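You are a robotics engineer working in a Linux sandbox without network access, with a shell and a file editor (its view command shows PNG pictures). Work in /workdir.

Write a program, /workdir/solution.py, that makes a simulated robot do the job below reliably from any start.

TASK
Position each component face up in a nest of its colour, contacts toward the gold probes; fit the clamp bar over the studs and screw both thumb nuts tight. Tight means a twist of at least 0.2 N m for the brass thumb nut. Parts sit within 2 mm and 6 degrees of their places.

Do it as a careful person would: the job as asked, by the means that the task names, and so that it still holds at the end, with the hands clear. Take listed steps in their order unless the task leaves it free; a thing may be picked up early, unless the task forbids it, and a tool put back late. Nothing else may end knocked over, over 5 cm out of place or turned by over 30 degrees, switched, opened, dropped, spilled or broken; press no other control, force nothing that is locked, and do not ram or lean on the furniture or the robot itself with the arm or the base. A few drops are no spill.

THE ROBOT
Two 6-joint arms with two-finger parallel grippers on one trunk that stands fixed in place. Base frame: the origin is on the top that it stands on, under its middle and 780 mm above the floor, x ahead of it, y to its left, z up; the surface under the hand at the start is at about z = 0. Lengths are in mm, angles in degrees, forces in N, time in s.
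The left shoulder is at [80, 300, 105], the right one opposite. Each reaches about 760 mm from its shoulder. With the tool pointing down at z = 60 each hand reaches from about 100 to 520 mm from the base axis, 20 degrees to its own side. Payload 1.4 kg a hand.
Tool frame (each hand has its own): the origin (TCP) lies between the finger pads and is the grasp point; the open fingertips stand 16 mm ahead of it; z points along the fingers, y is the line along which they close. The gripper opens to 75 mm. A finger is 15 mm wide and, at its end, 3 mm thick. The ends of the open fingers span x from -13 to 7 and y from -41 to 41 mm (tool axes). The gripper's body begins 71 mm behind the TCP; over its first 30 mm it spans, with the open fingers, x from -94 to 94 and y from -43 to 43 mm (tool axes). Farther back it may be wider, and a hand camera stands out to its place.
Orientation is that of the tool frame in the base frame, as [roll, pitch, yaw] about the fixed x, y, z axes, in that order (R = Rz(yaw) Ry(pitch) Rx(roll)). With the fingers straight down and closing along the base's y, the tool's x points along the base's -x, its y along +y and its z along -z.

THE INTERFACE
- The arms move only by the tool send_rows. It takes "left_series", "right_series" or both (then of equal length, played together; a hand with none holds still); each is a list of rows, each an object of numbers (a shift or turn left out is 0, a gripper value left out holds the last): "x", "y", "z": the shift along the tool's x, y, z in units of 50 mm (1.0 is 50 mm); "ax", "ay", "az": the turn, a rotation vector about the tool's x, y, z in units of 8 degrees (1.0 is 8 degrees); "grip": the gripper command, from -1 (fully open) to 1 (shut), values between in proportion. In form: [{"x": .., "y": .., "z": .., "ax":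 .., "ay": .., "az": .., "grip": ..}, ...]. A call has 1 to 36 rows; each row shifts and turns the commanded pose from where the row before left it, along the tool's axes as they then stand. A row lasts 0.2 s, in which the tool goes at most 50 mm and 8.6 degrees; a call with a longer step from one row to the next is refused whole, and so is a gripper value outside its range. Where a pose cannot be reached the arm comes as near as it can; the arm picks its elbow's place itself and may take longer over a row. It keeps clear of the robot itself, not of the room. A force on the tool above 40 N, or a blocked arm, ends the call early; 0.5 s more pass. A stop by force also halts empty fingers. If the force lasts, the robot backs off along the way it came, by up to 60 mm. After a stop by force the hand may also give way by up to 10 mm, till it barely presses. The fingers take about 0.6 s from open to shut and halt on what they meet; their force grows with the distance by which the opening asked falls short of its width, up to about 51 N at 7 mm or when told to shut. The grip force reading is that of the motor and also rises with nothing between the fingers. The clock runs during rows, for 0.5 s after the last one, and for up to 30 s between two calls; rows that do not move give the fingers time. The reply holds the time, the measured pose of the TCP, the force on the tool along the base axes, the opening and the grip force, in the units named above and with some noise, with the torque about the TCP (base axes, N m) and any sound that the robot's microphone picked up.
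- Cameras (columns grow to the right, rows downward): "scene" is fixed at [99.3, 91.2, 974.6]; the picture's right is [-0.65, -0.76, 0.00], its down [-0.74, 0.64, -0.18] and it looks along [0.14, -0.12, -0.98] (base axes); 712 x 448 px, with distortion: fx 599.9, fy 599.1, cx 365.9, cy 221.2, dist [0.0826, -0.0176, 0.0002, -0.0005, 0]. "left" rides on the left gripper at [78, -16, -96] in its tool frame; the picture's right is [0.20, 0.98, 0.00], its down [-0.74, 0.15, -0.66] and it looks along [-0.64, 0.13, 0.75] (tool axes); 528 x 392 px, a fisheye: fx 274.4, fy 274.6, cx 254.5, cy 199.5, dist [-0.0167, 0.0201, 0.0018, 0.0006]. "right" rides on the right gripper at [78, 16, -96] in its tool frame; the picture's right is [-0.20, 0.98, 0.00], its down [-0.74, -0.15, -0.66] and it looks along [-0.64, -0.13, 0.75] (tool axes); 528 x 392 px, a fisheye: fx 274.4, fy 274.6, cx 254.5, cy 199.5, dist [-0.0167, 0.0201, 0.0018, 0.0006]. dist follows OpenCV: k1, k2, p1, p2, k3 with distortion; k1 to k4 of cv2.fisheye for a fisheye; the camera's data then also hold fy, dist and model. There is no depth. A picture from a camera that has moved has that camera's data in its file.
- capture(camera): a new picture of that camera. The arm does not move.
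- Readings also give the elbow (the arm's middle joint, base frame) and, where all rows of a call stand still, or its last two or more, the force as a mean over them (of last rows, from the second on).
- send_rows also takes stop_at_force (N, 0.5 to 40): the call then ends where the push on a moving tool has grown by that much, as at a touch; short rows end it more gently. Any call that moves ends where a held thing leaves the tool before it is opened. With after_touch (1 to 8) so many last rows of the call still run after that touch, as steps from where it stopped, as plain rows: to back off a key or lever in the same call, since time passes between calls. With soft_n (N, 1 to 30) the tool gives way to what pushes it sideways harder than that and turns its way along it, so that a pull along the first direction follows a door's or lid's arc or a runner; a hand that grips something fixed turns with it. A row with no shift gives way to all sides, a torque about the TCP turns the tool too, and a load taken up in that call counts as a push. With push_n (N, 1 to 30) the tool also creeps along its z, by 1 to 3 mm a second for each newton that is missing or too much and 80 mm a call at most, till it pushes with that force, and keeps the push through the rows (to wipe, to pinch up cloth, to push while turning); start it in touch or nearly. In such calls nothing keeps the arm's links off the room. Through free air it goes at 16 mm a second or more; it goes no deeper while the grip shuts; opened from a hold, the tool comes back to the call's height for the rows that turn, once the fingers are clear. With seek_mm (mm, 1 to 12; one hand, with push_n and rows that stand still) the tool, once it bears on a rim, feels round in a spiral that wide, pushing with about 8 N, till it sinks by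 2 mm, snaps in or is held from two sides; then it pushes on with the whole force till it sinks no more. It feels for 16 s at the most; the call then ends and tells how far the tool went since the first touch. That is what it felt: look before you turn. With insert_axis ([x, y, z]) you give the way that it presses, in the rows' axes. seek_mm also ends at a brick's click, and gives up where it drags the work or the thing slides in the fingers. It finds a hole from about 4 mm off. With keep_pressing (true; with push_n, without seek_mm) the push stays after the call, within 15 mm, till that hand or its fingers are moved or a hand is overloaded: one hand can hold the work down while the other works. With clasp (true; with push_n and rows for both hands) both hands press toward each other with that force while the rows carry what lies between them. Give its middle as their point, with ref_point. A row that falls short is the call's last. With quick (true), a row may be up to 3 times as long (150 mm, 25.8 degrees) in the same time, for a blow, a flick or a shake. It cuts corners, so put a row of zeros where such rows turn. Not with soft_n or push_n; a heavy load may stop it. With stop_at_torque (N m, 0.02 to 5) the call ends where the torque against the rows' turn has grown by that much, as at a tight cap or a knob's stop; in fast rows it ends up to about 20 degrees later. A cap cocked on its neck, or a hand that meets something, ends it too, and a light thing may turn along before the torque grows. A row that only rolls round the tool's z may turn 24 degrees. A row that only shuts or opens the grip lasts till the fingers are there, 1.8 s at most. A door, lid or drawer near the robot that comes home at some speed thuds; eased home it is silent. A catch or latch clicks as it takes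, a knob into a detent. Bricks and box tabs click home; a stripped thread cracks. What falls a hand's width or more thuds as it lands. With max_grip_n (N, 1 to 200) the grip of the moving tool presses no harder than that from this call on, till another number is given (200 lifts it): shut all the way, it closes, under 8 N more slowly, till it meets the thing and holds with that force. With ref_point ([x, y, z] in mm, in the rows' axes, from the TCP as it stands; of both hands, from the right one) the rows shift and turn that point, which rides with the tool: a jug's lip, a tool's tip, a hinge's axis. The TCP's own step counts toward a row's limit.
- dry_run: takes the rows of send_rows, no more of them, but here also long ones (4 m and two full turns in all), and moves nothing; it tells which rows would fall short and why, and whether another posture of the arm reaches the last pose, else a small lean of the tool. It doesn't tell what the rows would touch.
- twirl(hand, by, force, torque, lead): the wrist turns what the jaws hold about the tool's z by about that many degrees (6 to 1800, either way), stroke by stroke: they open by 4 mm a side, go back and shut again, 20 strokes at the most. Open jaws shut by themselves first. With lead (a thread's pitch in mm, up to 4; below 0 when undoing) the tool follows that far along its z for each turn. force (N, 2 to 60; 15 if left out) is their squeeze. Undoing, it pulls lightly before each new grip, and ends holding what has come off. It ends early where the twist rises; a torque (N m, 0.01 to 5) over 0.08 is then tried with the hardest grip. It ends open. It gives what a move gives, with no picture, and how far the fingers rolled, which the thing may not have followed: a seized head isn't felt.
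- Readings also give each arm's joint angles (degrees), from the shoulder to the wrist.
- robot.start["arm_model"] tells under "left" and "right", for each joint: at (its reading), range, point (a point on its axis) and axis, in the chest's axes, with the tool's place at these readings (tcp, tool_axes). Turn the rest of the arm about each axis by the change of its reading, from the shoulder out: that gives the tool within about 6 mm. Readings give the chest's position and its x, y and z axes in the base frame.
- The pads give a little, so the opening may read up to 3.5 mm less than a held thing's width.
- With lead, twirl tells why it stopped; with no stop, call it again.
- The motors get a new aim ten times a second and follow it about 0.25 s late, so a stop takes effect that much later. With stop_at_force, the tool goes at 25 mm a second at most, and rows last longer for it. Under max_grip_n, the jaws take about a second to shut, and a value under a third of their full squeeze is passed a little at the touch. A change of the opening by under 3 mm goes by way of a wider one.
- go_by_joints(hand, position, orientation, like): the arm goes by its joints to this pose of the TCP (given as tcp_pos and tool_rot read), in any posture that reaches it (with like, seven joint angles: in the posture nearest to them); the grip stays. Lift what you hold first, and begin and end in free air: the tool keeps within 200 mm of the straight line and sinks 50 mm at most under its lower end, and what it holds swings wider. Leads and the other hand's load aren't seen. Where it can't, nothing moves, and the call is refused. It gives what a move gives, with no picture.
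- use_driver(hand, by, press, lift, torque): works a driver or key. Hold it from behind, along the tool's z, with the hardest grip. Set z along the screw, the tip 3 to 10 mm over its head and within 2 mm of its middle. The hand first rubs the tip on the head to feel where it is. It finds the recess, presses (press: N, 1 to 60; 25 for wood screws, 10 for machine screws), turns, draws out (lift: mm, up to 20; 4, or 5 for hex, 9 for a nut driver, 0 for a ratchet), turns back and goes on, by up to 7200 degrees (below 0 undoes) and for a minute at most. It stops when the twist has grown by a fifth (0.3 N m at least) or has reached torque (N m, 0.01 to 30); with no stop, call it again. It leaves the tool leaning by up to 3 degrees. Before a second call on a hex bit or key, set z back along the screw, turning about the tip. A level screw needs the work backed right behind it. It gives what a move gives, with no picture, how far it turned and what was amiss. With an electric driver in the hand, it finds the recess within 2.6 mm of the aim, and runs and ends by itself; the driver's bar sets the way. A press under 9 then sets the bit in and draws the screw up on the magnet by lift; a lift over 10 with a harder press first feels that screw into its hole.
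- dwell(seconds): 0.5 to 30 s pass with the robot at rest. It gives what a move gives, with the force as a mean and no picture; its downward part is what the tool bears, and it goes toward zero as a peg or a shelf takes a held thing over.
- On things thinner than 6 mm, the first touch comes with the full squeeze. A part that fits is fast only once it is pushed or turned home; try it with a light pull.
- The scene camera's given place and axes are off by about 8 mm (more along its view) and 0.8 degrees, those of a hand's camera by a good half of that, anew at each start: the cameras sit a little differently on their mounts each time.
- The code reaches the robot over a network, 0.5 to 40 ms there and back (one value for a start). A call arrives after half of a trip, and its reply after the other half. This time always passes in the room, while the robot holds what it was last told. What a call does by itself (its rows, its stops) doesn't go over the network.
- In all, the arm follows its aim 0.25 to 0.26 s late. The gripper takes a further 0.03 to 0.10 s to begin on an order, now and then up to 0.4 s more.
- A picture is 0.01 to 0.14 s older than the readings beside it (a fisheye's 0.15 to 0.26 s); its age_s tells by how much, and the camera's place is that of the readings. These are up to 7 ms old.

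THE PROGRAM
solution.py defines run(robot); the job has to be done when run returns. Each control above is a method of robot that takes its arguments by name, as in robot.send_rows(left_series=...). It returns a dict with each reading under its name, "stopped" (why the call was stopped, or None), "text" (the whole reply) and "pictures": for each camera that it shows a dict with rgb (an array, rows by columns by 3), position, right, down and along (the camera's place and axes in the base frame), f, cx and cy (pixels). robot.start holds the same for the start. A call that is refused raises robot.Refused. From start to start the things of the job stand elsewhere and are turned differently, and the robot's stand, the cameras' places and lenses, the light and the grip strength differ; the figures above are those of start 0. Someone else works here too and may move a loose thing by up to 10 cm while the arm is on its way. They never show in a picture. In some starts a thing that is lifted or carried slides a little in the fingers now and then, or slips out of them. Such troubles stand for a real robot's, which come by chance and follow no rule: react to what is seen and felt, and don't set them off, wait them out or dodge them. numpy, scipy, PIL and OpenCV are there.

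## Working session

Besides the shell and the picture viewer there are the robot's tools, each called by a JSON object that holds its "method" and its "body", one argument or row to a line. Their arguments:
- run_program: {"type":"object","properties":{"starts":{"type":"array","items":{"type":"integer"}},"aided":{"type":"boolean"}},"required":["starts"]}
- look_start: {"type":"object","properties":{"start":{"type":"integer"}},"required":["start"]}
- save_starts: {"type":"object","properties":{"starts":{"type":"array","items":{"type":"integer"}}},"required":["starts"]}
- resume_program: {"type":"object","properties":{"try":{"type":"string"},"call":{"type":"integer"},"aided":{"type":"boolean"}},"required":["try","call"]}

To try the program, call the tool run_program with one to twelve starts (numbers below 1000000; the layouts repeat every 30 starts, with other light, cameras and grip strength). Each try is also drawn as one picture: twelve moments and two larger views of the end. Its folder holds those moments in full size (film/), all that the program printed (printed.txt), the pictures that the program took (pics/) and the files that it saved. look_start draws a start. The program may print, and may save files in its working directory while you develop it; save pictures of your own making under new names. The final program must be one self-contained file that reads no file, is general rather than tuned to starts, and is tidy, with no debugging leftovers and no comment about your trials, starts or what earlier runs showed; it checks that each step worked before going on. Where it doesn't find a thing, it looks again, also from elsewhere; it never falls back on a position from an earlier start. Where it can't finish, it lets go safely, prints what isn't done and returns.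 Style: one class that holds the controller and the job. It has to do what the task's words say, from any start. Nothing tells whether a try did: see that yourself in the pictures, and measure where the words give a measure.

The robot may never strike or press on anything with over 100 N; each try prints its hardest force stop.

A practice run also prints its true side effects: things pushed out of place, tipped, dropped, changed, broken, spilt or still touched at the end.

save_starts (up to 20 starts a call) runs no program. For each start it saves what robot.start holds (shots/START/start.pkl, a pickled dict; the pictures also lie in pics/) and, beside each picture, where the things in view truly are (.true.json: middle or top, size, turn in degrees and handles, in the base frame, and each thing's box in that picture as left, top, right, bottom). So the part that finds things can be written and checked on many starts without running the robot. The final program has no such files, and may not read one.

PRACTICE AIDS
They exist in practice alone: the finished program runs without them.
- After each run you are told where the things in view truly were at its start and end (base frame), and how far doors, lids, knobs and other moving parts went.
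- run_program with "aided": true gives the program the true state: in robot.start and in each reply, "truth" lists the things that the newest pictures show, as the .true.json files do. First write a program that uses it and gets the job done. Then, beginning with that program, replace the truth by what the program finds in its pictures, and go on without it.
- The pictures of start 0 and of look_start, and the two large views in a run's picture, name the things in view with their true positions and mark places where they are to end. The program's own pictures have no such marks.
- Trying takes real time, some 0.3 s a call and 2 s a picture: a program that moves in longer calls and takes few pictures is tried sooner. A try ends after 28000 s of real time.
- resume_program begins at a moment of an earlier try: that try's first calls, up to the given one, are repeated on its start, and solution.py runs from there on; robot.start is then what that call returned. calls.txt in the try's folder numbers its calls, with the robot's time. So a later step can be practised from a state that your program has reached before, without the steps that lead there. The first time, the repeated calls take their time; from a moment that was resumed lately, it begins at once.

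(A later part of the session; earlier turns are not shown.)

```bash
cd /workdir; cat src/a_base.py
```

```text
"""Seat six components in the test fixture, fit the clamp bar and tighten both thumb nuts.

Lengths are in mm and angles in degrees. A pose is a 4 x 4 matrix in the world frame: the base
frame, tied to where the scene camera shows the fixture. Each hand is calibrated against the
fixture and its own fingers, and every grasp and fit is then guided by that hand's camera.
A thing's own frame has its origin in the middle of its underside.
"""
import contextlib
import itertools
from types import SimpleNamespace as Record

import cv2
import numpy as np
from numpy.linalg import inv, norm
from scipy.optimize import least_squares
from scipy.spatial.transform import Rotation
from scipy.special import erf

# The fixture: x runs through the studs, the probes stand along y = 0.
PLATE = np.array([91.7, 51.8, 17.5])        # half length, half width, top
NEST = np.array([15.3, 16.3])               # half sizes of a nest block
NEST_FLOOR, GUIDE_TOP = 26.0, 29.2
NESTS = [(x, y) for x in (-42.0, 0.0, 42.0) for y in (-22.6, 22.6)]
STUD_X, COLLAR_TOP, STUD_TOP = 76.0, 32.6, 57.0

# The loose parts: half length, half width, top. The fingers close along a part's y.
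SIZE = {"component": np.array([13.0, 12.0, 6.0]),
        "bar": np.array([88.0, 20.0, 10.0]),
        "nut": np.array([13.0, 13.0, 17.0])}
# On a component, whose contacts lie toward its -x: from x, to x, half width.
LABEL, CONTACT = (-7.1, 12.1, 11.12), (-13.0, -8.55, 1.85)
LABEL_TOP, CONTACT_PITCH = 6.6, 7.0
# The rims of a thumb nut: radius and height.
HUB, HEAD = [(7.0, 0.0), (7.0, 6.0)], [(12.1, 6.0), (12.5, 6.5), (12.5, 16.5), (12.1, 17.0)]
HOLE_RADIUS, BAR_HOLE = 3.1, 3.3

# Colours: range of hue, least saturation, and a typical RGB value.
COLOURS = {"red": (-20, 15, 0.45, (170, 48, 42)),
           "yellow": (40, 62, 0.6, (200, 162, 40)),
           "blue": (205, 240, 0.4, (45, 80, 155)),
           "green": (100, 143, 0.34, (45, 110, 58))}
NEST_COLOURS, BIN_COLOURS, BIN_TOP = ("red", "yellow", "blue"), ("green", "red"), 60.0

# The +y finger of a shut gripper, in tool axes: three cross-sections from the tip upward.
FINGER = np.array([[5.9, 0, 13.9], [6.4, 2.7, 14.5], [-4.0, 2.2, 13.0], [-4.6, 0, 13.8],
                   [4.7, 0, -12.1], [6.5, 7.6, -13.3], [-19.0, 7.0, -10.0], [-18.9, 0.3, -1.4],
                   [9.7, 0, -58.0], [6.6, 25.4, -56.0], [-38.0, 18.0, -42.0], [-45.9, 0.3, -42.0]])
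# The undersides of the gripper's body and of its camera: middle and half sizes.
UNDERSIDES = [((-44, 0, -62), (50, 45)), ((78, 0, -80), (16, 32))]
TIP = 14.5                                  # fingertips ahead of the TCP
FULL_OPENING = 75.0
STRAIGHT_ELBOW = 20.0                       # the elbow is kept bent beyond this reading
LENS_BLUR = 1.2                             # pixels
UP = np.array([0.0, 0.0, 1.0])


class Trouble(Exception):
    """A step did not work out."""


# ------------------------------------------------------------------------------- geometry

def pose(x=0.0, y=0.0, z=0.0, rx=0.0, ry=0.0, rz=0.0):
    """The pose with this shift and rotation vector."""
    result = np.eye(4)
    result[:3, :3] = cv2.Rodrigues(np.radians([rx, ry, rz]))[0]
    result[:3, 3] = x, y, z
    return result


def unpose(frame):
    """Shift and rotation vector of a pose."""
    return np.r_[frame[:3, 3], Rotation.from_matrix(frame[:3, :3]).as_rotvec(degrees=True)]


def apply(frame, points):
    return np.asarray(points, float) @ frame[:3, :3].T + frame[:3, 3]


def unit(vectors):
    return vectors / (norm(vectors, axis=-1, keepdims=True) + 1e-12)


def wrap(angle):
    return (angle + 180) % 360 - 180


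def yaw_of(frame):
    return np.degrees(np.arctan2(frame[1, 0], frame[0, 0]))


def tilt_of(frame):
    return np.degrees(np.arccos(np.clip(frame[2, 2], -1, 1)))


def between(start, end, share):
    return start @ pose(*unpose(inv(start) @ end) * share)


def corners(size):
    return np.array(list(itertools.product((-size[0], size[0]), (-size[1], size[1]), (0, size[2]))))


def circle(count):
    angles = np.arange(count) * 2 * np.pi / count
    return np.c_[np.cos(angles), np.sin(angles), np.zeros(count)]


def clearance(points, solids):
    """How far points stay from upright convex solids (below 0: how deep they are in one)."""
    ways = np.r_[circle(120), [UP]].T
    reaches = points @ ways
    return min(((reaches - (solid @ ways).max(0)).max(1).min() for solid in solids), default=np.inf)


def longest_run(values, test):
    """The longest stretch of consecutive values that pass a test."""
    return max((list(run) for passed, run in itertools.groupby(values, test) if passed), key=len, default=[])


def refine(residuals, found, prior, spread, noise, rounds=3, worth=50):
    """Robust Gauss-Newton steps on a pose that is expected within spread of prior.

    All residuals together count as no more than worth independent ones.
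    """
    spread = np.asarray(spread, float)
    for _ in range(rounds):
        now = residuals(found)
        slope = np.array([residuals(found @ pose(*step)) - now for step in np.eye(6) * 0.02]) / 0.02
        weighted = slope / (noise ** 2 + now ** 2) * min(1.0, worth / max(len(now), 1))
        pull = weighted @ now + unpose(inv(prior) @ found) / spread ** 2
        found = found @ pose(*-np.linalg.solve(weighted @ slope.T + np.diag(spread ** -2), pull))
    return found


# -------------------------------------------------------------------------------- cameras

def given_pose(picture):
    """The camera's pose as the robot reports it."""
    frame = pose(*picture["position"])
    axes = np.c_[picture["right"], picture["down"], picture["along"]]
    frame[:3, :3] = Rotation.from_matrix(axes).as_matrix()
    return frame


def make_view(picture, frame, balance=1.0):
    """A picture with its pose, its linear light and a mask of the pixels that show the room."""
    rgb = (np.asarray(picture["rgb"]) / 255 * balance).astype(np.float32)
    free = np.zeros(rgb.shape[:2], np.uint8)
    free[4:-4, 4:-4] = 1
    return Record(lens=picture, pose=frame, rgb=rgb, light=rgb ** 2.2, free=free,
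                  on_hand=picture["model"] == "fisheye")


def pixels(view, points):
    """Where world points appear in the picture."""
    lens, k = view.lens, view.lens["dist"]
    x, y, z = np.moveaxis(apply(inv(view.pose), points), -1, 0)
    if view.on_hand:
        radius = np.hypot(x, y) + 1e-9
        angle = np.arctan2(radius, z)
        scale = angle * np.polyval([k[3], k[2], k[1], k[0], 1], angle ** 2) / radius
        u, v = x * scale, y * scale
    else:
        x, y = x / z, y / z
        square = x * x + y * y
        scale = np.polyval([k[4], k[1], k[0], 1], square)
        u = x * scale + 2 * k[2] * x * y + k[3] * (square + 2 * x * x)
        v = y * scale + 2 * k[3] * x * y + k[2] * (square + 2 * y * y)
    return np.stack([lens["f"] * u + lens["cx"], lens["fy"] * v + lens["cy"]], -1)


def rays(view, spots):
    """World directions of the lines of sight through pixels."""
    lens = view.lens
    matrix = np.array([[lens["f"], 0, lens["cx"]], [0, lens["fy"], lens["cy"]], [0, 0, 1]])
    model = cv2.fisheye if view.on_hand else cv2
    flat = model.undistortPoints(np.array(spots, float).reshape(-1, 1, 2), matrix,
                                 np.array(lens["dist"], float)).reshape(-1, 2)
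    return np.c_[flat, np.ones(len(flat))] @ view.pose[:3, :3].T


def on_plane(view, directions, plane):
    """Where lines of sight meet the z = 0 plane of a pose, in that pose's x and y."""
    eye = apply(inv(plane), view.pose[:3, 3])
    directions = directions @ plane[:3, :3]
    return eye[:2] - directions[:, :2] * (abs(eye[2]) / np.minimum(directions[:, 2:] * np.sign(eye[2]), -1e-3))


def sample(image, spots):
    """Interpolated values of an image at pixels."""
    spots = np.asarray(spots, np.float32)
    grid = spots.reshape(len(spots), -1, 2)
    values = cv2.remap(image, grid[..., 0], grid[..., 1], cv2.INTER_LINEAR)
    return values.reshape(spots.shape[:-1] + image.shape[2:])


def plane_grid(half_x, half_y, step):
    x, y = np.meshgrid(np.arange(-half_x, half_x + step / 2, step),
                       np.arange(-half_y, half_y + step / 2, step))
    return np.stack([x, y, np.zeros_like(x)], -1)


def masked(view, solids, margin=3):
    """The view without the pixels that these convex solids cover."""
    free = view.free.copy()
    for points in solids:
        points = (points[:, None] + points[None]).reshape(-1, 3) / 2
        hull = cv2.convexHull(np.round(pixels(view, points)).astype(np.int32))
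        cv2.fillConvexPoly(free, hull, 0)
        cv2.polylines(free, [hull], True, 0, max(2 * margin, 1))
    return Record(**{**vars(view), "free": free})


def brass_mask(rgb):
    """The pixels that show brass, in light or shade, with its glints."""
    warm, blue = np.minimum(rgb[..., 0], rgb[..., 1]), rgb[..., 2]
    brass = ((warm - blue) / np.clip(warm + blue, 0.15, 0.8) > 0.26).astype(np.uint8)
    glints = (warm > 0.75) & (cv2.morphologyEx(blue, cv2.MORPH_TOPHAT, np.ones((15, 15))) > 0.15)
    return cv2.morphologyEx(brass | glints & cv2.dilate(brass, np.ones((9, 9))), cv2.MORPH_CLOSE, np.ones((5, 5)))


def colour_mask(rgb, colour):
    smooth = cv2.GaussianBlur(rgb, (0, 0), 0.7)
    if colour == "brass":
        return brass_mask(smooth)
    low, high, least, _ = COLOURS[colour]
    hue, saturation, value = cv2.split(cv2.cvtColor(smooth, cv2.COLOR_RGB2HSV))
    return (((hue - low) % 360 < high - low) & (saturation > least) & (value > 0.12)).astype(np.uint8)


# ------------------------------------------------------------------------------- outlines
# An outline is a set of edge points in a thing's frame, each with the edge's direction, the
# direction out of the thing, and the colour weights that fall across it (zeros: any change).

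def outline(points, along, outward, weights=(0, 0, 0)):
    return np.stack(np.broadcast_arrays(points, along, outward, weights), 1).astype(float)


def flat_outline(points, outward, weights=(0, 0, 0)):
    return outline(points, np.cross(outward, UP), outward, weights)


def rectangle(centre, half, shares, weights=(0, 0, 0)):
    """Outline of a level rectangle, with points at these shares of each half side."""
    sides = [(np.array(out), np.cross(out, UP)) for out in ((1, 0, 0), (-1, 0, 0), (0, 1, 0), (0, -1, 0))]
    return np.concatenate([
        flat_outline(centre + (out + np.outer(shares, along)) * [half[0], half[1], 0], out, weights)
        for out, along in sides])


def chroma(colour):
    """Colour weights that give this colour a high value and any grey none."""
    typical = (np.array(COLOURS[colour][3]) / 255) ** 2.2
    return unit(typical - typical.mean())


def edge_pixels(view, frame, edges):
    """Pixels of an outline, and its outward normals in the picture."""
    points, along, outward, _ = np.moveaxis(edges, 1, 0)
    spots = pixels(view, apply(frame, points))
    normals = unit(pixels(view, apply(frame, points + 0.1 * along)) - spots)[:, ::-1] * [1, -1]
    side = ((pixels(view, apply(frame, points + 0.1 * outward)) - spots) * normals).sum(1)
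    return spots, normals * np.sign(side)[:, None]


def find_edges(view, spots, normals, weights, reach):
    """Offsets along the normals to the strongest edge within reach, and which are real edges."""
    steps = np.arange(-reach - 1.5, reach + 1.6, 0.5)
    lines = spots[:, None] + steps[:, None] * normals[:, None]
    across = (normals[:, ::-1] * [1, -1])[:, None]
    smooth = cv2.GaussianBlur(view.light, (0, 0), 0.7)
    profile = sum(sample(smooth, lines + shift * across) for shift in (-1, 0, 1)) / 3
    fall, steps = profile[:, :-4] - profile[:, 4:], steps[3:-3]
    score = np.where(weights.any(1)[:, None], (fall * weights[:, None]).sum(-1), norm(fall, axis=-1))
    before, here, after = score[:, :-2], score[:, 1:-1], score[:, 2:]
    strength = here / np.sqrt(profile[:, 3:-3].mean(-1) + 0.005) * ((here >= before) & (here >= after))
    best = np.arange(len(spots)), np.argmax(strength * np.exp(-0.5 * (steps / reach) ** 2), 1)
    bend = np.minimum((before - 2 * here + after)[best], -1e-9)
    return steps[best[1]] + np.clip(0.25 * (before - after)[best] / bend, -1, 1), strength[best] > 0.035


def fit_outline(view, edges_at, prior, spread, reaches=(8, 4, 2)):
    """Fit a pose to the picture's edges. Gives it with the share and number of points that agree."""
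    found = prior
    for reach in reaches:
        edges = edges_at(found)
        spots, normals = edge_pixels(view, found, edges)
        shown = sample(view.free, spots) > 0 if len(edges) else np.zeros(0, bool)
        if shown.sum() < 12:
            return prior, 0.0, 0
        edges, spots, normals = edges[shown], spots[shown], normals[shown]
        offsets, real = find_edges(view, spots, normals, edges[:, 3], reach)
        points, seen, normals = edges[real, 0], (spots + offsets[:, None] * normals)[real], normals[real]

        def residuals(frame):
            return ((pixels(view, apply(frame, points)) - seen) * normals).sum(1)

        found = refine(residuals, found, prior, spread, reach / 5)
    agree = int((np.abs(residuals(found)) < 0.9).sum())
    return found, agree / shown.sum(), agree


# -------------------------------------------------------------------------------- fingers

def finger_solids(opening):
    """The fingers as four convex pieces, in tool axes."""
    return [(FINGER[first:first + 8] + [0, opening / 2, 0]) * [1, side, 1]
            for side in (-1, 1) for first in (0, 4)]


def hand_points(opening):
    """Points all over the fingers, and points all over the rest of the hand's underside."""
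    fingers = [solid[:, None] * share + solid * (1 - share)
               for solid in finger_solids(opening) for share in (0.25, 0.5)]
    rest = [(plane_grid(*half, 10) + middle).reshape(-1, 3) for middle, half in UNDERSIDES]
    return np.reshape(fingers, (-1, 3)), np.concatenate(rest)


def finger_outline(view, tool, opening):
    pieces = []
    for solid in finger_solids(opening):
        seen = apply(inv(view.pose) @ tool, solid)
        hull = cv2.convexHull((seen[:, :2] / seen[:, 2:]).astype(np.float32), returnPoints=False).ravel()
        for a, b in zip(hull, np.roll(hull, -1)):
            if a // 4 != b // 4 or solid[[a, b], 2].min() > 0:
                count = int(norm(solid[b] - solid[a]) / 2.5) + 2
                points = solid[a] + np.outer((np.arange(count) + 0.5) / count, solid[b] - solid[a])
                points = points[points[:, 2] > -40]
                pieces.append(outline(points, unit(solid[b] - solid[a]), unit(points - solid.mean(0)),
                                      -unit(np.ones(3))))
    return np.concatenate(pieces)


def fit_mount(view, opening):
    """The camera's true pose in the tool frame, from a view posed at its nominal place there."""
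    edges = finger_outline(view, np.eye(4), opening)
    normals = edge_pixels(view, np.eye(4), edges)[1]
    shifts = np.array(list(itertools.product(np.arange(-15, 15.1, 1.5), repeat=3)))
    spots = pixels(view, edges[:, 0] + shifts[:, None])
    smooth = cv2.GaussianBlur(view.rgb, (0, 0), 1.0)
    rise = sample(smooth, spots + 2.5 * normals) - sample(smooth, spots - 2.5 * normals)
    start = pose(*shifts[np.clip(rise, -0.03, 0.08).sum((1, 2)).argmax()])
    tool, share, _ = fit_outline(view, lambda frame: finger_outline(view, frame, opening), start,
                                 [5, 5, 5, 0.3, 0.3, 0.3], (6, 3, 2))
    return inv(tool) @ view.pose, share


# -------------------------------------------------------------------------------- fixture

def blobs(view, colour, height):
    """Patches of a colour as they would lie at this height: centre, short and long side, fill."""
    mask = colour_mask(view.rgb, colour) & view.free
    width = 5 if view.on_hand else 3
    mask = cv2.morphologyEx(mask, cv2.MORPH_OPEN, np.ones((width, width), np.uint8))
    found = []
    for contour in cv2.findContours(mask, cv2.RETR_EXTERNAL, cv2.CHAIN_APPROX_NONE)[0]:
        rim = contour[:, 0] + 0.5 * unit(contour[:, 0] - contour[:, 0].mean(0))
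        rim = on_plane(view, rays(view, rim), pose(z=height)).astype(np.float32)
        centre, sides, _ = cv2.minAreaRect(rim)
        found.append(Record(colour=colour, centre=np.array(centre), short=min(sides), long=max(sides),
                            fill=cv2.contourArea(rim) / max(sides[0] * sides[1], 1), contour=contour[:, 0]))
    return found


def spot_fixture(view, near=None, covered=False):
    """The fixture's rough pose from the pattern of its nests, or None.

    Of the two poses that fit, it is the one turned more like near. Covered means that the bar is on.
    """
    centres = np.array([blob.centre for colour in NEST_COLOURS for blob in blobs(view, colour, NEST_FLOOR)
                        if blob.short > (12 if covered else 22) and 25 < blob.long < 52])
    nests, best, least = np.array(NESTS) @ [1, 1.28j if covered else 1j], None, 30.0
    centres = centres.reshape(-1, 2) @ [1, 1j]
    for a, b in itertools.permutations(centres, 2):
        for first, second in itertools.combinations(nests, 2):
            turn = (b - a) / (second - first)
            if abs(abs(turn) - 1) < 0.15:
                middle = a - turn * first
                miss = np.abs((middle + turn * nests)[:, None] - centres).min(1).clip(max=10).sum()
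                if miss < least:
                    best, least = pose(middle.real, middle.imag, rz=np.angle(turn, deg=True)), miss
    if best is not None and near is not None and abs(yaw_of(inv(near) @ best)) > 90:
        return best @ pose(rz=180)
    return best


def align_nests(view, fixture, colours):
    """The fixture's pose, shifted to where the view shows the outer ends of its nests."""
    shifts, patch, score = plane_grid(46, 46, 2).reshape(-1, 1, 3), plane_grid(14, 7, 3.5).reshape(-1, 3), 0
    for (x, y), colour in zip(NESTS, colours):
        points = shifts + apply(fixture, patch + [x, 1.35 * y, GUIDE_TOP])
        score = score + sample(colour_mask(view.rgb, colour), pixels(view, points)).mean(1)
    return pose(*shifts[score >= 0.95 * score.max()].mean((0, 1))) @ fixture


def nest_colours(view, fixture):
    floors = [pixels(view, apply(fixture @ pose(x, y, NEST_FLOOR), plane_grid(9, 9, 3))) for x, y in NESTS]
    masks = {colour: colour_mask(view.rgb, colour) for colour in NEST_COLOURS}
    return [max(masks, key=lambda colour: sample(masks[colour], floor).sum()) for floor in floors]


def white_balance(view, fixture):
    """Channel gains that make the fixture's plate grey."""
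    points = rectangle(PLATE[2] * UP, (78, 46), np.linspace(-1, 1, 15))[:, 0]
    colours = sample(cv2.blur(view.rgb, (3, 3)), pixels(view, apply(fixture, points))) + 1e-3
    return np.clip(np.median(colours.mean(1, keepdims=True) / colours, 0), 0.8, 1.25)


def behind_boxes(points, eye, boxes):
    """Which points are hidden from the eye by boxes, each a lowest and a highest corner."""
    crossings = (np.asarray(boxes, float)[None] - points[:, None, None]) / (eye - points + 1e-9)[:, None, None]
    enter, leave = crossings.min(2).max(-1), crossings.max(2).min(-1)
    return ((leave > enter) & (leave > 0.004)).any(1)


def box(x, y, bottom, size):
    return [[x - size[0], y - size[1], bottom], [x + size[0], y + size[1], bottom + size[2]]]


def fixture_outline(view, frame, colours, loaded):
    """The edges of the plate and the nests that show; loaded lists the boxes of what is on them."""
    pieces = [rectangle(PLATE[2] * UP, PLATE, np.linspace(-0.95, 0.95, 26))]
    boxes = [box(0, 0, 0, (60, 4, 29))] + list(loaded)
    for side in (-1, 1):
        boxes += [box(side * STUD_X, 0, 0, (9, 9, COLLAR_TOP + 1)), box(side * STUD_X, 0, 0, (5, 5, STUD_TOP))]
    for (x, y), colour in zip(NESTS, colours):
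        boxes += [box(x, y, 0, (*NEST, NEST_FLOOR)), box(x, 0, 27, (9, 10, 4))]
        pieces.append(rectangle((x, y, GUIDE_TOP), NEST + 0.2, (-0.85, -0.75, 0.75, 0.85), chroma(colour)))
        if all(norm(np.mean(each, 0)[:2] - (x, y)) > 1 for each in loaded):
            pieces.append(rectangle((x, y, NEST_FLOOR), NEST, np.linspace(-0.36, 0.36, 7), chroma(colour)))
    edges = np.concatenate(pieces)
    eye = apply(inv(frame), view.pose[:3, 3])
    return edges[~behind_boxes(edges[:, 0] + 0.05 * edges[:, 2], eye, boxes)]
```

```bash
cd /workdir; cat src/b_parts.py
```

```text
# ---------------------------------------------------------------------------------- parts

def hull_points(kind):
    """Points whose convex hull is the part."""
    if kind != "nut":
        return corners(SIZE[kind])
    return np.concatenate([circle(16) * r + z * UP for r, z in HUB + HEAD])


def at_rest(view, kind, frame):
    """A loose part's fitted pose, made level if it nearly is, and drawn nearer if it is in the table."""
    frame = pose(*frame[:3, 3], rz=yaw_of(frame)) if tilt_of(frame) < 4 else frame
    sight = view.pose[:3, 3] - frame[:3, 3]
    sunk = max(0.0, -5.0 - apply(frame, hull_points(kind))[:, 2].min())
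    return pose(*sight * sunk / sight[2]) @ frame


def pixels_within(view, rim, share):
    """The pixels inside a rim of world points, or None if less than a share of them show the room."""
    hull = cv2.convexHull(np.round(pixels(view, rim)).astype(np.int32))
    spots = np.argwhere(cv2.fillConvexPoly(np.zeros_like(view.free), hull, 1) & view.free)[:, ::-1]
    return spots if len(spots) > max(80, share * cv2.contourArea(hull)) else None


def component_pattern(points, blur, eye):
    """The shapes that make up a component's top at these points, each with a colour of its own.

    They are the body, the contacts, the label with its shading, and what lies beyond three sides.
    """
    def band(axis, low, high, wall=0.0, depth=0.0):
        slope = eye[axis] / eye[2]
        low, high = low + min(slope, 0) * wall, high + max(slope, 0) * wall
        at = points[:, axis] - slope * depth
        return (erf((at - low) / blur[:, axis]) - erf((at - high) / blur[:, axis])) / 2

    length, width, height = SIZE["component"]
    x, y = points.T / width
    label = band(0, *LABEL[:2]) * band(1, -LABEL[2], LABEL[2])
    contacts = band(0, *CONTACT[:2]) * sum(band(1, at - CONTACT[2], at + CONTACT[2])
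                                           for at in (-CONTACT_PITCH, 0, CONTACT_PITCH))
    along = band(0, -length, length, height, LABEL_TOP - height)
    across = band(1, -width, width, height, LABEL_TOP - height)
    shapes = [np.ones(len(x)), contacts, contacts * y]
    shapes += [label * x ** i * y ** j for i in range(3) for j in range(5 - 2 * i)]
    for beyond, way in ((1 - across) * (y < 0), x), ((1 - across) * (y > 0), x), (across * (1 - along) * (x > 0), y):
        shapes += [beyond, beyond * way, beyond * way ** 2]
    return np.transpose(shapes)


def component_match(view, around, blur):
    """A function that tells how the pixels near a pose differ from a component at some pose."""
    length, width, _ = SIZE["component"] + blur + 0.5
    rim = [[x, y, LABEL_TOP] for x in (CONTACT[0] + 1.8, length) for y in (-width, width)]
    spots = pixels_within(view, apply(around, rim), 0.6)
    if spots is None:
        return None
    columns, rows = spots.T
    light = cv2.GaussianBlur(view.light, (0, 0), np.sqrt(blur ** 2 - LENS_BLUR ** 2) + 0.01)[rows, columns]
    top = pose(z=LABEL_TOP)
    sight, beside, below = (rays(view, spots + step) for step in ((0, 0), (1, 0), (0, 1)))
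    here, beside, below = (on_plane(view, lines, around @ top) for lines in (sight, beside, below))
    widths = np.hypot(beside - here, below - here) * blur * np.sqrt(2)
    eye = apply(inv(around @ top), view.pose[:3, 3])

    def match(frame):
        pattern = component_pattern(on_plane(view, sight, frame @ top), widths, eye)
        colours = np.linalg.solve(pattern.T @ pattern + 1e-3 * np.eye(pattern.shape[1]), pattern.T @ light)
        return (light - pattern @ colours).ravel() / np.sqrt(light.var(0).mean() + 1e-9)

    return match


def contact_contrast(view, frame):
    """How much whiter the dullest of a component's contacts shows than the gaps between them."""
    points = [[np.mean(CONTACT[:2]), y * CONTACT_PITCH, LABEL_TOP] for y in (-1, 0, 1, -0.5, 0.5)]
    white = sample(view.rgb, pixels(view, apply(frame, points))).min(-1)
    return white[:3].min() - white[3:].mean()


def bar_outline():
    """The bar's sides and holes, and a little of its ends, which are easily taken for the plate's."""
    size = SIZE["bar"]
    sides = rectangle(size[2] * UP, size, np.linspace(-0.92, 0.92, 24))[48:]
    ends = rectangle(size[2] * UP, size, np.linspace(-0.8, 0.8, 5))[:10]
    holes = [flat_outline(circle(20) * BAR_HOLE + [x, 0, size[2]], -circle(20), unit(np.ones(3)))
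             for x in (-STUD_X, STUD_X)]
    return np.concatenate([sides, ends] + holes)


def brass_share(view, spots):
    """How much of each pixel is brass, with the blur at its edges unmixed."""
    (left, top), (right, bottom) = spots.min(0), spots.max(0) + 1
    light = view.light[top:bottom, left:right]
    mask = colour_mask(view.rgb[top:bottom, left:right], "brass")
    disc = cv2.getStructuringElement(cv2.MORPH_ELLIPSE, (5, 5))
    inner, outer = cv2.erode(mask, disc), cv2.erode(1 - mask, disc)
    brass, other = (cv2.GaussianBlur(light * region[..., None], (0, 0), 2)
                    / (cv2.GaussianBlur(region * 1.0, (0, 0), 2)[..., None] + 1e-9) for region in (inner, outer))
    share = ((light - other) * (brass - other)).sum(-1) / (((brass - other) ** 2).sum(-1) + 1e-9)
    return np.clip(share, inner, 1 - outer)[spots[:, 1] - top, spots[:, 0] - left]


def nut_match(view, around, blur):
    """A function that tells how the pixels near a pose differ from a nut at some pose."""
    radius, _, top = SIZE["nut"]
    drums = [np.concatenate([circle(32) * r + z * UP for r, z in rims]) for rims in (HUB, HEAD)]
    rim = apply(around, top * 0.6 * UP) + circle(16) @ view.pose[:3, :3].T * (radius + 6)
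    spots = pixels_within(view, rim, 0.3)
    if spots is None:
        return None
    face = pose(z=top * (apply(inv(around), view.pose[:3, 3])[2] > 0))
    seen, ways = brass_share(view, spots), circle(32)[:, :2].T
    middle = norm(on_plane(view, rays(view, spots), around @ face), axis=1) < 2 * HOLE_RADIUS
    if middle.any():
        light = view.light[spots[middle, 1], spots[middle, 0]].mean(-1)
        seen[middle] *= np.clip(1.6 * light / (np.percentile(light, 70) + 1e-6) - 0.4, 0, 1)
    reaches = spots @ ways

    def cover(frame, points):
        outside = (reaches - (pixels(view, apply(frame, points)) @ ways).max(0)).max(1)
        return (1 - erf(outside / blur / np.sqrt(2))) / 2

    def match(frame):
        body = np.maximum(*(cover(frame, drum) for drum in drums))
        return (seen - body * (1 - cover(frame @ face, circle(16) * HOLE_RADIUS))) * 2

    return match


def fit_part(view, kind, prior, spread):
    """A part's pose near prior, and how well the picture bears it out, from 0 to 1."""
    if kind == "bar":
        return fit_outline(view, lambda frame: bar_outline(), prior, spread)[:2]
    found = prior
    for blur, worth in ((2.5, 100), (LENS_BLUR, 1000), (LENS_BLUR, 1000)):
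        match = (nut_match if kind == "nut" else component_match)(view, found, blur)
        if match is None:
            return prior, 0.0
        found = refine(match, found, prior, spread, blur / 8, rounds=5, worth=worth)
    if kind == "component" and view.on_hand and contact_contrast(view, found) < 0.02:
        return found, 0.0
    return found, 1 - np.mean(match(found) ** 2)


def guess_components(view, colour):
    guesses = []
    for blob in blobs(view, colour, 8):
        if 13 < blob.short and blob.long < 29:
            turns = [pose(*blob.centre, 2, rz=yaw) @ pose(-np.mean(LABEL[:2])) for yaw in range(0, 360, 5)]
            guesses.append(max(turns, key=lambda frame: contact_contrast(view, frame)))
    return guesses


def guess_nuts(view):
    return [pose(*blob.centre, 2) for blob in blobs(view, "brass", 15) if 17 < blob.short and blob.long < 45]


def guess_bars(view):
    """Poses at which two dark spots on plain grey lie as far apart as the bar's holes."""
    grid = plane_grid(300, 550, 1.0) + [300, 150, 13]
    spots = pixels(view, grid)
    flat = sample(view.rgb, spots)
    grey = cv2.GaussianBlur(flat.mean(-1), (0, 0), 1.2)
    ring = cv2.circle(np.zeros((17, 17), np.uint8), (8, 8), 8, 1)
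    least, most = cv2.erode(grey, ring), cv2.dilate(grey, ring)
    tint = cv2.filter2D(flat, -1, ring / ring.sum())
    depth = (least - grey) / (most + 1e-3) * (tint.min(-1) > 0.72 * tint.max(-1)) * sample(view.free, spots)
    peaks = (depth > 0.12) & (depth == cv2.dilate(depth, np.ones((9, 9))))
    guesses = []
    for a, b in itertools.combinations(grid[peaks], 2):
        if abs(norm(b - a) - 2 * STUD_X) < 9:
            frame = pose(*(a + b)[:2] / 2, 3, rz=np.degrees(np.arctan2(b[1] - a[1], b[0] - a[0])))
            top = sample(view.rgb, pixels(view, apply(frame, plane_grid(64, 12, 4) + 10 * UP)))
            if np.mean(top.min(-1) > 0.72 * top.max(-1)) > 0.9:
                guesses.append(frame)
    return guesses


def guess_parts(view, kind, colour):
    """Rough poses of whatever in the picture could be such a part."""
    if kind == "component":
        return guess_components(view, colour)
    return guess_bars(view) if kind == "bar" else guess_nuts(view)


def lying_nut(view, guess):
    """The pose and quality of a nut that may stand, be tipped over or lie on its side."""
    found, quality = fit_part(view, "nut", guess, [5, 5, 2, 0.1, 0.1, 0.1])
    if 0.5 < quality < 0.94:
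        tips = [pose(z=9, rz=yaw) @ pose(ry=tilt) @ pose(z=-11) for tilt in (47, 90) for yaw in range(0, 360, 60)]
        other, better = max((fit_part(view, "nut", guess @ tip, [3, 3, 3, 12, 6, 12]) for tip in tips),
                            key=lambda pair: pair[1])
        if better > quality + 0.02:
            return other @ pose(rz=np.degrees(np.arctan2(other[2, 1], other[2, 0]))), better
    return found, quality


def locate(view, kind, guess):
    """The pose of a loose part from a rough guess, and the quality of that fit."""
    return lying_nut(view, guess) if kind == "nut" else fit_part(view, kind, guess, [5, 5, 3, 8, 8, 10])


def bare_mask(view, ground):
    """The pixels that show nothing but table, whose colour is ground, or plain green mat."""
    smooth = cv2.GaussianBlur(view.rgb, (0, 0), 1.2) + 0.02
    like_table = (norm(unit(smooth) - unit(ground), axis=-1) < 0.09) & (norm(smooth, axis=-1) > 0.45 * norm(ground))
    hue, saturation, _ = cv2.split(cv2.cvtColor(smooth, cv2.COLOR_RGB2HSV))
    like_mat = (np.abs(hue - 148) < 22) & (np.abs(saturation - 0.3) < 0.15) & (colour_mask(view.rgb, "green") == 0)
    contrast = cv2.morphologyEx(np.log(smooth), cv2.MORPH_GRADIENT, np.ones((3, 3))).max(-1)
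    return ((like_table | like_mat) & (contrast < 0.11)).astype(np.uint8) & view.free


def low_mask(view, ground, known):
    """The pixels that show no big thing other than the known solids."""
    things = masked(view, known).free & (1 - bare_mask(view, ground))
    things = cv2.morphologyEx(things, cv2.MORPH_OPEN, cv2.getStructuringElement(cv2.MORPH_ELLIPSE, (7, 7)))
    _, labels, stats, _ = cv2.connectedComponentsWithStats(things)
    things &= stats[labels, cv2.CC_STAT_AREA] > 2500
    return view.free & cv2.erode(1 - things, np.ones((7, 7)))


def bin_solids(view):
    """The bins as upright solids, each on the ground that its silhouette covers at both foot and rim."""
    solids = []
    for blob in (each for colour in BIN_COLOURS for each in blobs(view, colour, BIN_TOP)):
        if blob.short > 45 and blob.long > 80 and blob.fill > 0.45:
            foot, rim = (cv2.convexHull(on_plane(view, rays(view, blob.contour), pose(z=z)).astype(np.float32))
                         for z in (BIN_TOP / 4, BIN_TOP))
            area, ground = cv2.intersectConvexConvex(foot, rim)
            if area > 0:
                solids.append(np.concatenate([np.insert(ground[:, 0], 2, z, 1) for z in (0, BIN_TOP)]))
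    return solids
```

```bash
cd /workdir; sed -n 1,420p src/d_job.py
```

```text
# -------------------------------------------------------------------------------- the job

CLEAR = 74.0                                # fingers and load travel above this height
NEAREST = 155.0                             # and no nearer than this to the arm's base
MOST_LEAN = 24.0                            # of the tool near the table
MOST_LEAD = np.array([7, 7, 10, 2.5, 2.5, 2.5])     # of the commanded pose over a blocked tool
SNUG, TIGHT, FIRM = 0.16, 0.29, 0.4         # twists as read, in N m, with room for the joints' friction
ATTEMPTS = 6
# For each kind of part: the height of the fingertips above its underside, the quality of a fit
# that counts as seeing it, how far above its place it meets the guides or studs, and the heights
# above its place down to which it is pressed in turn.
GRIP_HEIGHT = {"component": 2.0, "bar": 2.5, "nut": 7.5}
SURE = {"component": 0.85, "bar": 0.55, "nut": 0.85}
ENTRY = {"component": GUIDE_TOP - NEST_FLOOR, "bar": STUD_TOP - COLLAR_TOP,
         "nut": STUD_TOP - COLLAR_TOP - SIZE["bar"][2]}
STAGES = {"component": [0.6], "bar": [20.0, 11.0, 1.0], "nut": [9.0]}


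class Job:
    """Drives the arms, one at a time, through the whole job."""

    def __init__(self, robot):
        self.robot = robot
        self.reading = robot.start
        self.arms = [make_arm(robot.start, hand) for hand in ("left", "right")]
        self.scene = None                   # the latest view of the scene camera
        self.ground = None                  # the table's colour
        self.fixture = None
        self.colours = []                   # of the nests
        self.misses = []                    # the tool poses of picks that failed
        self.held = None                    # the part in the hand
        self.fitted = []                    # the parts that are in their places
        self.barred = set()                 # the finishes in which an arm would meet the robot

    # ---- moving

    def read(self, name):
        return self.reading[f"{self.arm.hand}_{name}"]

    def tool(self):
        """The true pose of the tool at work."""
        return true_pose(posture(self.arm, read_pose(self.reading, self.arm.hand)), self.arm.errors)

    def rows(self, poses, stride, turn=8.4):
        """Rows that lead the commanded pose through these nominal poses."""
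        rows, start = [], self.arm.command
        for end in poses:
            whole = unpose(inv(start) @ end)
            count = int(max(norm(whole[:3]) / stride, norm(whole[3:]) / turn)) + 1
            way = [between(start, end, share) for share in np.linspace(0, 1, count + 1)]
            for before, after in zip(way, way[1:]):
                step = unpose(inv(before) @ after) / [50, 50, 50, 8, 8, 8]
                rows.append(dict(zip(("x", "y", "z", "ax", "ay", "az"), step.round(7).tolist())))
            start = end
        return rows

    def play(self, poses, stride=30.0, opening=None, **options):
        """Go through nominal poses and come to rest. Tells whether nothing cut that short."""
        arm = self.arm
        rows = self.rows(list(poses) + [poses[-1]], stride)
        if opening is not None:
            rows[0]["grip"] = float(np.clip(1 - 2 * opening / FULL_OPENING, -1, 1))
        arm.command, arm.parked = poses[-1], False
        for first in range(0, len(rows), 36):
            self.reading = self.robot.send_rows(**{arm.hand + "_series": rows[first:first + 36]}, **options)
            if self.reading["stopped"] or "out of reach" in self.reading["text"]:
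                log("STOP", self.reading["stopped"], [l for l in self.reading["text"].split("\n") if "reach" in l])  # dev
                arm.command = read_pose(self.reading, arm.hand)
                return False
        return True

    def jaws(self, opening, **options):
        self.play([self.arm.command], opening=opening, **options)

    def move(self, goal, **options):
        """Move the tool straight to a true pose."""
        return self.play([nominal_pose(self.arm, goal)], **options)

    def nudge(self, goal, gain=1.0, **options):
        """Shift the commanded pose by what the tool still lacks to a true pose."""
        now, wanted = read_pose(self.reading, self.arm.hand), nominal_pose(self.arm, goal)
        lead = unpose(inv(wanted) @ self.arm.command @ inv(now) @ between(now, wanted, gain))
        return self.play([wanted @ pose(*np.clip(lead, -MOST_LEAD, MOST_LEAD))], **options)

    def settle(self, goal, within):
        """Work against the joints' friction until the tool stands at a true pose."""
        for _ in range(3):
            miss = unpose(inv(goal) @ self.tool())
            log("   settle", miss)  # dev
            if np.all(np.abs(miss) < within):
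                break
            self.nudge(goal, 0.7)

    def hover(self, tool, clear=CLEAR):
        """The pose above a tool pose at which fingers and load are clear, leaning if reach needs it."""
        points = np.concatenate(finger_solids(FULL_OPENING))
        if self.held:
            points = np.r_[points, apply(self.held.in_hand, corners(SIZE[self.held.kind]))]
        outward, across = pose(rz=bearing(self.arm, tool[:3, 3]))[:3, :2].T
        for lean in range(0, 46, 3):
            above = turn_about(tool[:3, 3], across, -lean) @ tool
            above[:3, 3] += outward * max(0.0, NEAREST - distance(self.arm, tool[:3, 3]))
            above[2, 3] += max(0.0, clear - apply(above, points)[:, 2].min())
            if reach_margin(self.arm, above) > 2:
                return above
        raise Trouble("a place is out of reach")

    def keep_step(self):
        """In free air: if the commanded pose has strayed from the tool, set it to where the tool is."""
        here = read_pose(self.reading, self.arm.hand)
        if norm(unpose(inv(here) @ self.arm.command) / [3, 3, 4, 1, 1, 1]) > 1:
            log("   SYNC", unpose(inv(here) @ self.arm.command))  # dev
            with contextlib.suppress(self.robot.Refused):
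                self.reading = self.robot.go_by_joints(hand=self.arm.hand, position=list(self.read("tcp_pos")),
                                                       orientation=list(self.read("tool_rot")))
                self.arm.command = here

    def rise(self):
        """Lift the hand clear of everything."""
        now = self.tool()
        above = self.hover(now)
        if above[2, 3] > now[2, 3] + 4:
            upright = pose(z=min(25.0, above[2, 3] - now[2, 3])) @ now
            way = [upright, above] if reach_margin(self.arm, upright) > 1 else [above]
            self.play([nominal_pose(self.arm, frame) for frame in way], stride=20.0)
        self.keep_step()

    def route(self, goal):
        """Nominal poses along which all joints turn evenly to a true pose."""
        start, end = (inverse(self.arm, frame)[0] for frame in (self.arm.command, nominal_pose(self.arm, goal)))
        count = int(np.abs(end - start).max() / 16) + 1
        return [forward(self.arm, joints)[0] for joints in np.linspace(start, end, count + 1)[1:]]

    def can_go(self, tool):
        """Whether the arm keeps clear of the robot on its way down to a true pose."""
        way = self.route(self.hover(tool)) + [nominal_pose(self.arm, tool)]
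        reply = self.robot.dry_run(**{self.arm.hand + "_series": self.rows(way, 500, 60)})
        if "fall short" in reply["text"]: log("   dry", reply["text"][-150:])  # dev
        return "fall short" not in reply["text"]

    def swing(self, yaw):
        """Draw the arm in and turn it to a bearing, but no farther toward the trunk than it is safe to."""
        base = self.arm.points[0]
        yaw = max(yaw, -50) if base[1] > 0 else min(yaw, 50)
        self.play(self.route(pose(*base[:2], rz=yaw) @ pointing_down(190, 0, 125)), 45.0)

    def travel(self, tool, clear=CLEAR, opening=FULL_OPENING):
        """Go to the hover pose above a tool pose; an empty hand opens on the way."""
        if self.arm.parked:
            self.swing(bearing(self.arm, tool[:3, 3]))
        self.rise()
        way = self.route(self.hover(tool, clear))
        return self.play(way) if self.held else self.play(way, 45.0, opening)

    def park(self):
        self.rise()
        self.swing(bearing(self.arm, self.tool()[:3, 3]))
        self.swing(75 * np.sign(self.arm.points[0, 1]))
        self.arm.parked = True

    def use(self, arm):
        """Hand the work over to an arm, with the other one out of its way."""
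        if arm is not self.arm and not self.arm.parked:
            self.park()
        self.arm = arm
        if not arm.calibrated:
            self.calibrate()

    # ---- looking

    def look(self):
        """A view of the hand's camera, without the fingers."""
        arm, tool = self.arm, self.tool()
        picture = self.robot.capture(camera=arm.hand)["pictures"][arm.hand]
        view = make_view(picture, tool @ arm.mount, arm.balance)
        return masked(view, [apply(tool, solid) for solid in finger_solids(self.read("gripper_width"))], 2)

    def look_down_on(self, spot, turn=0.0):
        """A view of a spot, from the hand that is best placed for it."""
        self.use(min(self.arms, key=lambda arm: max(distance(arm, spot), 465) - (arm is self.arm)))
        above = pointing_down(min(distance(self.arm, spot) - 20, 450), 0, spot[2], turn)
        self.travel(pose(*self.arm.points[0, :2], rz=bearing(self.arm, spot)) @ above)
        return self.look()

    def look_at_scene(self):
        """Park both arms, take a new view of the scene camera and see where the fixture stands."""
        at_work = self.arm
        for self.arm in sorted(self.arms, key=lambda arm: arm is not at_work):
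            if not self.arm.parked:
                self.park()
        self.arm = at_work
        picture = self.robot.capture(camera="scene")["pictures"]["scene"]
        view = make_view(picture, given_pose(picture))
        spotted = spot_fixture(view, self.fixture, any(part.kind == "bar" for part in self.fitted))
        log("scene", None if spotted is None else unpose(spotted))  # dev
        if spotted is not None and (self.fixture is None or norm(unpose(inv(self.fixture) @ spotted)) > 6):
            self.fixture = spotted
        if self.fixture is None:
            raise Trouble("the fixture was not found")
        self.scene = make_view(picture, view.pose, white_balance(view, self.fixture))
        near_table = pixels(view, plane_grid(80, 250, 10) + [130, 0, 0])
        self.ground = np.median(sample(self.scene.rgb, near_table), (0, 1))
        self.colours = self.colours or nest_colours(self.scene, self.fixture)
        log("bins", [(b.min(0)[:2].round(), b.max(0)[:2].round()) for b in bin_solids(self.scene)])  # dev

    def fit_fixture(self, view, prior, spread, reaches):
        loaded = [np.sort(apply(part.place, corners(SIZE[part.kind])), 0)[[0, -1]] for part in self.fitted]
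        return fit_outline(view, lambda frame: fixture_outline(view, frame, self.colours, loaded),
                           prior, spread, reaches)

    def calibrate(self):
        """Find the errors of the arm at work and its camera's mount from views of the fixture."""
        arm, shots = self.arm, []
        toward = pose(*arm.points[0, :2], rz=bearing(arm, self.fixture[:3, 3]))
        reach = min(distance(arm, self.fixture[:3, 3]), 420.0)
        for short, yaw, sideways, forwards in ((0, 95, 0, 0), (90, 80, 0, 0), (0, 45, 12, 0), (70, 10, 0, -12),
                                               (0, -10, 0, 0), (0, -45, -12, 0), (90, -80, 0, 0), (0, -95, 0, 0)):
            over = toward @ pointing_down(max(reach - short, 170.0), 0, 0, yaw)
            self.travel(over @ pose(35, rx=sideways, ry=forwards), 90.0)
            shots.append((posture(arm, read_pose(self.reading, arm.hand)), self.look()))
        mean = {**shots[0][1].lens, "rgb": np.mean([view.lens["rgb"] for _, view in shots], 0)}
        arm.mount, share = fit_mount(make_view(mean, arm.mount), self.read("gripper_width"))
        log("mount", unpose(arm.mount), share)  # dev
        sightings, balances = [], []
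        for stance, view in shots:
            roughs = (align_nests(view, self.fixture @ pose(rz=turn), self.colours) for turn in (-8, 0, 8))
            found, share, count = max((self.fit_fixture(view, rough, [15, 15, 15, 5, 5, 5], (16, 12, 8, 4, 2))
                                       for rough in roughs), key=lambda fit: fit[2])
            log(" cal", unpose(inv(self.fixture) @ found), share, count)  # dev
            if share > 0.75 and count > 60:
                sightings.append((stance, self.fixture @ inv(found) @ view.pose @ inv(arm.mount)))
                balances.append(white_balance(view, found))
        if len(sightings) < 4:
            raise Trouble("the hand's camera did not show the fixture clearly")
        arm.errors, arm.calibrated = fit_errors(sightings), True
        arm.balance = arm.balance * np.median(balances, 0)
        log("errors", arm.hand, len(sightings), arm.errors, np.abs([unpose(inv(b) @ true_pose(a, arm.errors)) for a, b in sightings]).max(0))  # dev
        mark(self, "cal")  # dev

    def seen_fixture(self, view):
        """Where the fixture lies in this view, which makes up for what calibration left over."""
        if self.held:
            view = masked(view, [apply(self.tool() @ self.held.in_hand, corners(SIZE[self.held.kind]))])
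        found, share, _ = self.fit_fixture(view, self.fixture, [1.5, 1.5, 1.5, 0.5, 0.5, 0.5], (7, 4, 2))
        if share < 0.8:
            moved, better, _ = self.fit_fixture(view, self.fixture, [8, 8, 3, 1, 1, 4], (14, 8, 4, 2))
            log("   wide", round(share, 2), round(better, 2))  # dev
            if better > share + 0.1:
                found, share = moved, better
        log("   fixture", unpose(inv(self.fixture) @ found), round(share, 2), _)  # dev
        if share < 0.6:
            raise Trouble("the fixture is not where it was")
        if norm(unpose(inv(self.fixture) @ found)[[0, 1, 5]]) > 5:
            self.fixture = pose(*found[:2, 3], rz=yaw_of(found))
        return found

    def without_lookalikes(self, view, part):
        """For a nut, the view without the other things on the fixture that look like brass."""
        if part.kind != "nut":
            return view
        solids = [corners((NEST[0], 10, 14)) + [x, 29 * np.sign(y), PLATE[2]]
                  for (x, y), colour in zip(NESTS, self.colours) if colour == "yellow"]
        solids += [apply(other.place, hull_points("nut"))
                   for other in self.fitted if other.kind == "nut" and other is not part]
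        return masked(view, [apply(self.fixture, solid) for solid in solids], 2)

    def visible(self, view, part, hint):
        """The poses of the loose parts like this one in a view of the hand's camera."""
        found, view = [], self.without_lookalikes(view, part)
        for guess in guess_parts(view, part.kind, part.colour) + [hint]:
            if norm((guess - view.pose)[:2, 3]) > 220:
                continue
            frame, quality = locate(view, part.kind, guess)
            log("   cand", unpose(frame), round(quality, 2))  # dev
            if quality > SURE[part.kind] and not any(norm((self.fixture @ other.place - frame)[:2, 3]) < 10
                                                     for other in self.fitted if other.kind == part.kind):
                found.append(at_rest(view, part.kind, frame))
        return found

    def lookouts(self, part):
        """Poses worth a look for a part: where it was last, what the scene shows, then everywhere."""
        if part.pose is not None:
            yield part.pose
        for fresh in (False, True):
            if fresh:
                self.look_at_scene()
            guesses = [fit_part(self.scene, part.kind, guess, [4, 4, 1, 1, 1, 8])
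                       for guess in guess_parts(self.scene, part.kind, part.colour)
                       if np.any(np.abs(apply(inv(self.fixture), guess[:3, 3])[:2]) > PLATE[:2])]
            log("  scene guesses", [(g[:2, 3].round().tolist(), round(float(q), 2)) for g, q in guesses])  # dev
            for guess, quality in sorted(guesses, key=lambda pair: -pair[1]):
                if quality > (0.3 if fresh else 0.6):
                    yield guess
        for x, y in itertools.product((330, 180), range(-200, 601, 160)):
            yield pose(x, y)

    def find(self, part):
        """Look for a loose part of the right kind and colour. Notes its pose and gives the view."""
        for hint in self.lookouts(part):
            spot = hint[:3, 3]
            if min(distance(arm, spot) for arm in self.arms) > 520:
                continue
            view = self.look_down_on(spot)
            log("  lookout", spot, self.arm.hand)  # dev
            found = self.visible(view, part, hint)
            if found:
                nearest = min(found, key=lambda frame: norm(frame[:3, 3] - spot))
                if part.pose is None and norm(nearest[:2, 3] - spot[:2]) < 15:
                    # Make the scene camera agree with the hand's around the part.
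                    self.scene.pose = pose(*nearest[:2, 3] - spot[:2]) @ self.scene.pose
                part.pose = nearest
                return view
        raise Trouble("it was not found")

    # ---- planning

    def grasps(self, kind, leans=(0,), twists=(0,), shifts=(0,)):
        """The ways to hold a part, each with the tool's pose in the part's frame.

        A twisted grasp or one shifted aside is for parts that lie too near the robot for any other.
        """
        toward_camera = 15.0 if kind == "bar" else -1.0
        return [Record(yaw=yaw, awkward=abs(lean) / 3 + abs(twist) + abs(shift) / 2,
                       dbg=(yaw, lean, twist, shift),  # dev
                       opening=2 * SIZE[kind][int(yaw % 180 == 0)] + 13 + 0.4 * abs(twist) + 2 * abs(shift),
                       tool=pointing_down(0, 0, GRIP_HEIGHT[kind] + 3, yaw + twist)
                       @ pose(toward_camera, shift, ry=lean) @ pose(z=3 - TIP))
                for yaw in range(0, 360, {"component": 90, "bar": 180, "nut": 30}[kind])
                for lean, twist, shift in itertools.product(leans, twists, shifts)]

    def finishes(self, part):
        """The arms and upright grasps with which a part can be fitted, and the free place for each."""
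        places = [place for place in part.places if all(norm((place - other.place)[:3, 3]) > 1
                                                        for other in self.fitted)]
        grasps = [grasp for grasp in self.grasps(part.kind) if part.kind == "nut" or grasp.yaw % 180 == 0]
        found = []
        for arm, place, grasp in itertools.product(self.arms, places, grasps):
            tool = self.fixture @ place @ grasp.tool
            margin = min(reach_margin(arm, pose(z=height) @ tool) for height in (0, ENTRY[part.kind] + 10))
            key = (arm.hand, tool.round().tobytes())
            if margin > 3 and arm is self.arm and not self.can_go(tool):
                self.barred.add(key)
            if margin > 3 and key not in self.barred:
                found.append(Record(arm=arm, place=place, grasp=grasp, margin=min(margin, 20)))
        if not found:
            raise Trouble("its place is out of reach")
        return found

    def risk_from(self, views):
        """A function that tells how cramped the hand would be at a pose; 0 means plenty of room.

        It counts coming near the bins or the fixture, having the view cut off by a bin, standing low
        in room that no view shows free and, weighted by wary, hanging over big things of unknown height.
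        """
        sights = [(view, bare_mask(view, self.ground)) for view in views]
        fixture = [corners(PLATE), corners((58, 39, COLLAR_TOP))]
        fixture += [corners((5, 5, STUD_TOP)) + [x, 0, 0] for x in (-STUD_X, STUD_X)]
        fixture += [apply(part.place, hull_points(part.kind)) for part in self.fitted]
        fixture, bins = [apply(self.fixture, solid) for solid in fixture], bin_solids(self.scene)
        low = low_mask(self.scene, self.ground, fixture + bins)

        def in_doubt(points):
            hidden = np.all([sample(bare, pixels(view, points)) == 0 for view, bare in sights], 0)
            return np.mean(hidden & (points[:, 2] < CLEAR - 6))

        def risk(tool, opening, wary=0.15):
            fingers, rest = (apply(tool, points) for points in hand_points(opening + 5))
            sight = apply(tool, np.linspace(TIP * UP, UNDERSIDES[-1][0], 12))
            room = min(clearance(np.r_[fingers, rest], fixture + bins), clearance(sight, bins) - 5)
            overhang = np.mean(sample(low, pixels(self.scene, rest)) == 0)
            self.dbg = round(room), round(float(overhang), 2); self.low = low  # dev
            return in_doubt(fingers) + 2 * in_doubt(rest) + max(0, 6 - room) / 25 + wary * overhang

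        return risk

    def plan(self, part, view):
        """The best pick: an arm, a grasp, and the finish that suits them if there is one."""
        finishes, risk = self.finishes(part), self.risk_from([view, self.scene])
        for grasps in (self.grasps(part.kind, (0, -15, 15, -23, 23, -30, 30, -46, 46, -70, 70)),
                       self.grasps(part.kind, (0, -23, 23), (0, -20, 20), (0, -17, 17))):
            picks = []
            for arm, grasp in itertools.product(self.arms, grasps):
                tool = part.pose @ grasp.tool
                if 180 - tilt_of(tool) > MOST_LEAN or grasp.opening > FULL_OPENING + 5:
                    continue
                margin = min(reach_margin(arm, tool @ pose(z=-height)) for height in (0, 20))
                if margin < 2.5:
                    continue
                missed = sum(norm(unpose(inv(miss) @ tool)) < 12 for miss in self.misses)
                finish = max((each for each in finishes if each.arm is arm and not grasp.awkward
                              and (part.kind != "component" or each.grasp.yaw == grasp.yaw)),
                             key=lambda each: each.margin, default=None)
                merit = (min(margin, 12) + (20 + finish.margin / 4 if finish else 0) + 8 * (arm is self.arm)
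                         - 150 * risk(tool, grasp.opening) - grasp.awkward - 60 * abs(tool[2, 1]) - 20 * missed)
                picks.append(Record(arm=arm, grasp=grasp, finish=finish, finishes=finishes, merit=merit))
                picks[-1].dbg = (arm.hand[0], *grasp.dbg, round(margin), round(float(risk(tool, grasp.opening)), 2), self.dbg, finish and round(finish.margin), round(merit))  # dev
            log("  plan", [p.dbg for p in sorted(picks, key=lambda p: -p.merit)[:4]])  # dev
            for pick in sorted(picks, key=lambda each: -each.merit):
                if pick.arm is not self.arm or self.can_go(part.pose @ pick.grasp.tool):
                    log("  chosen", pick.dbg)  # dev
                    return pick
        raise Trouble("it lies where no hand can take it")

    def footprint(self, part, frame):
        """Points of the table that a part put down at this pose needs free, with the fingers."""
        length, width, _ = SIZE[part.kind]
        return apply(frame, plane_grid(length + 20, width + 24, 3))

    def resting_tool(self, part, spot):
        """The tool pose that sets the held part down at a spot, as level as the tool may lean."""
        tool = spot @ inv(part.in_hand)
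        excess = max(0.0, 180 - tilt_of(tool) - MOST_LEAN)
        tool = turn_about(spot[:3, 3], unit(np.cross(tool[:3, 2], -UP)), excess) @ tool
        return pose(z=-apply(tool @ part.in_hand, hull_points(part.kind))[:, 2].min()) @ tool

    def free_spots(self, part, finishes):
        """Bare places for the held part from which it can be taken for one of the finishes."""
```

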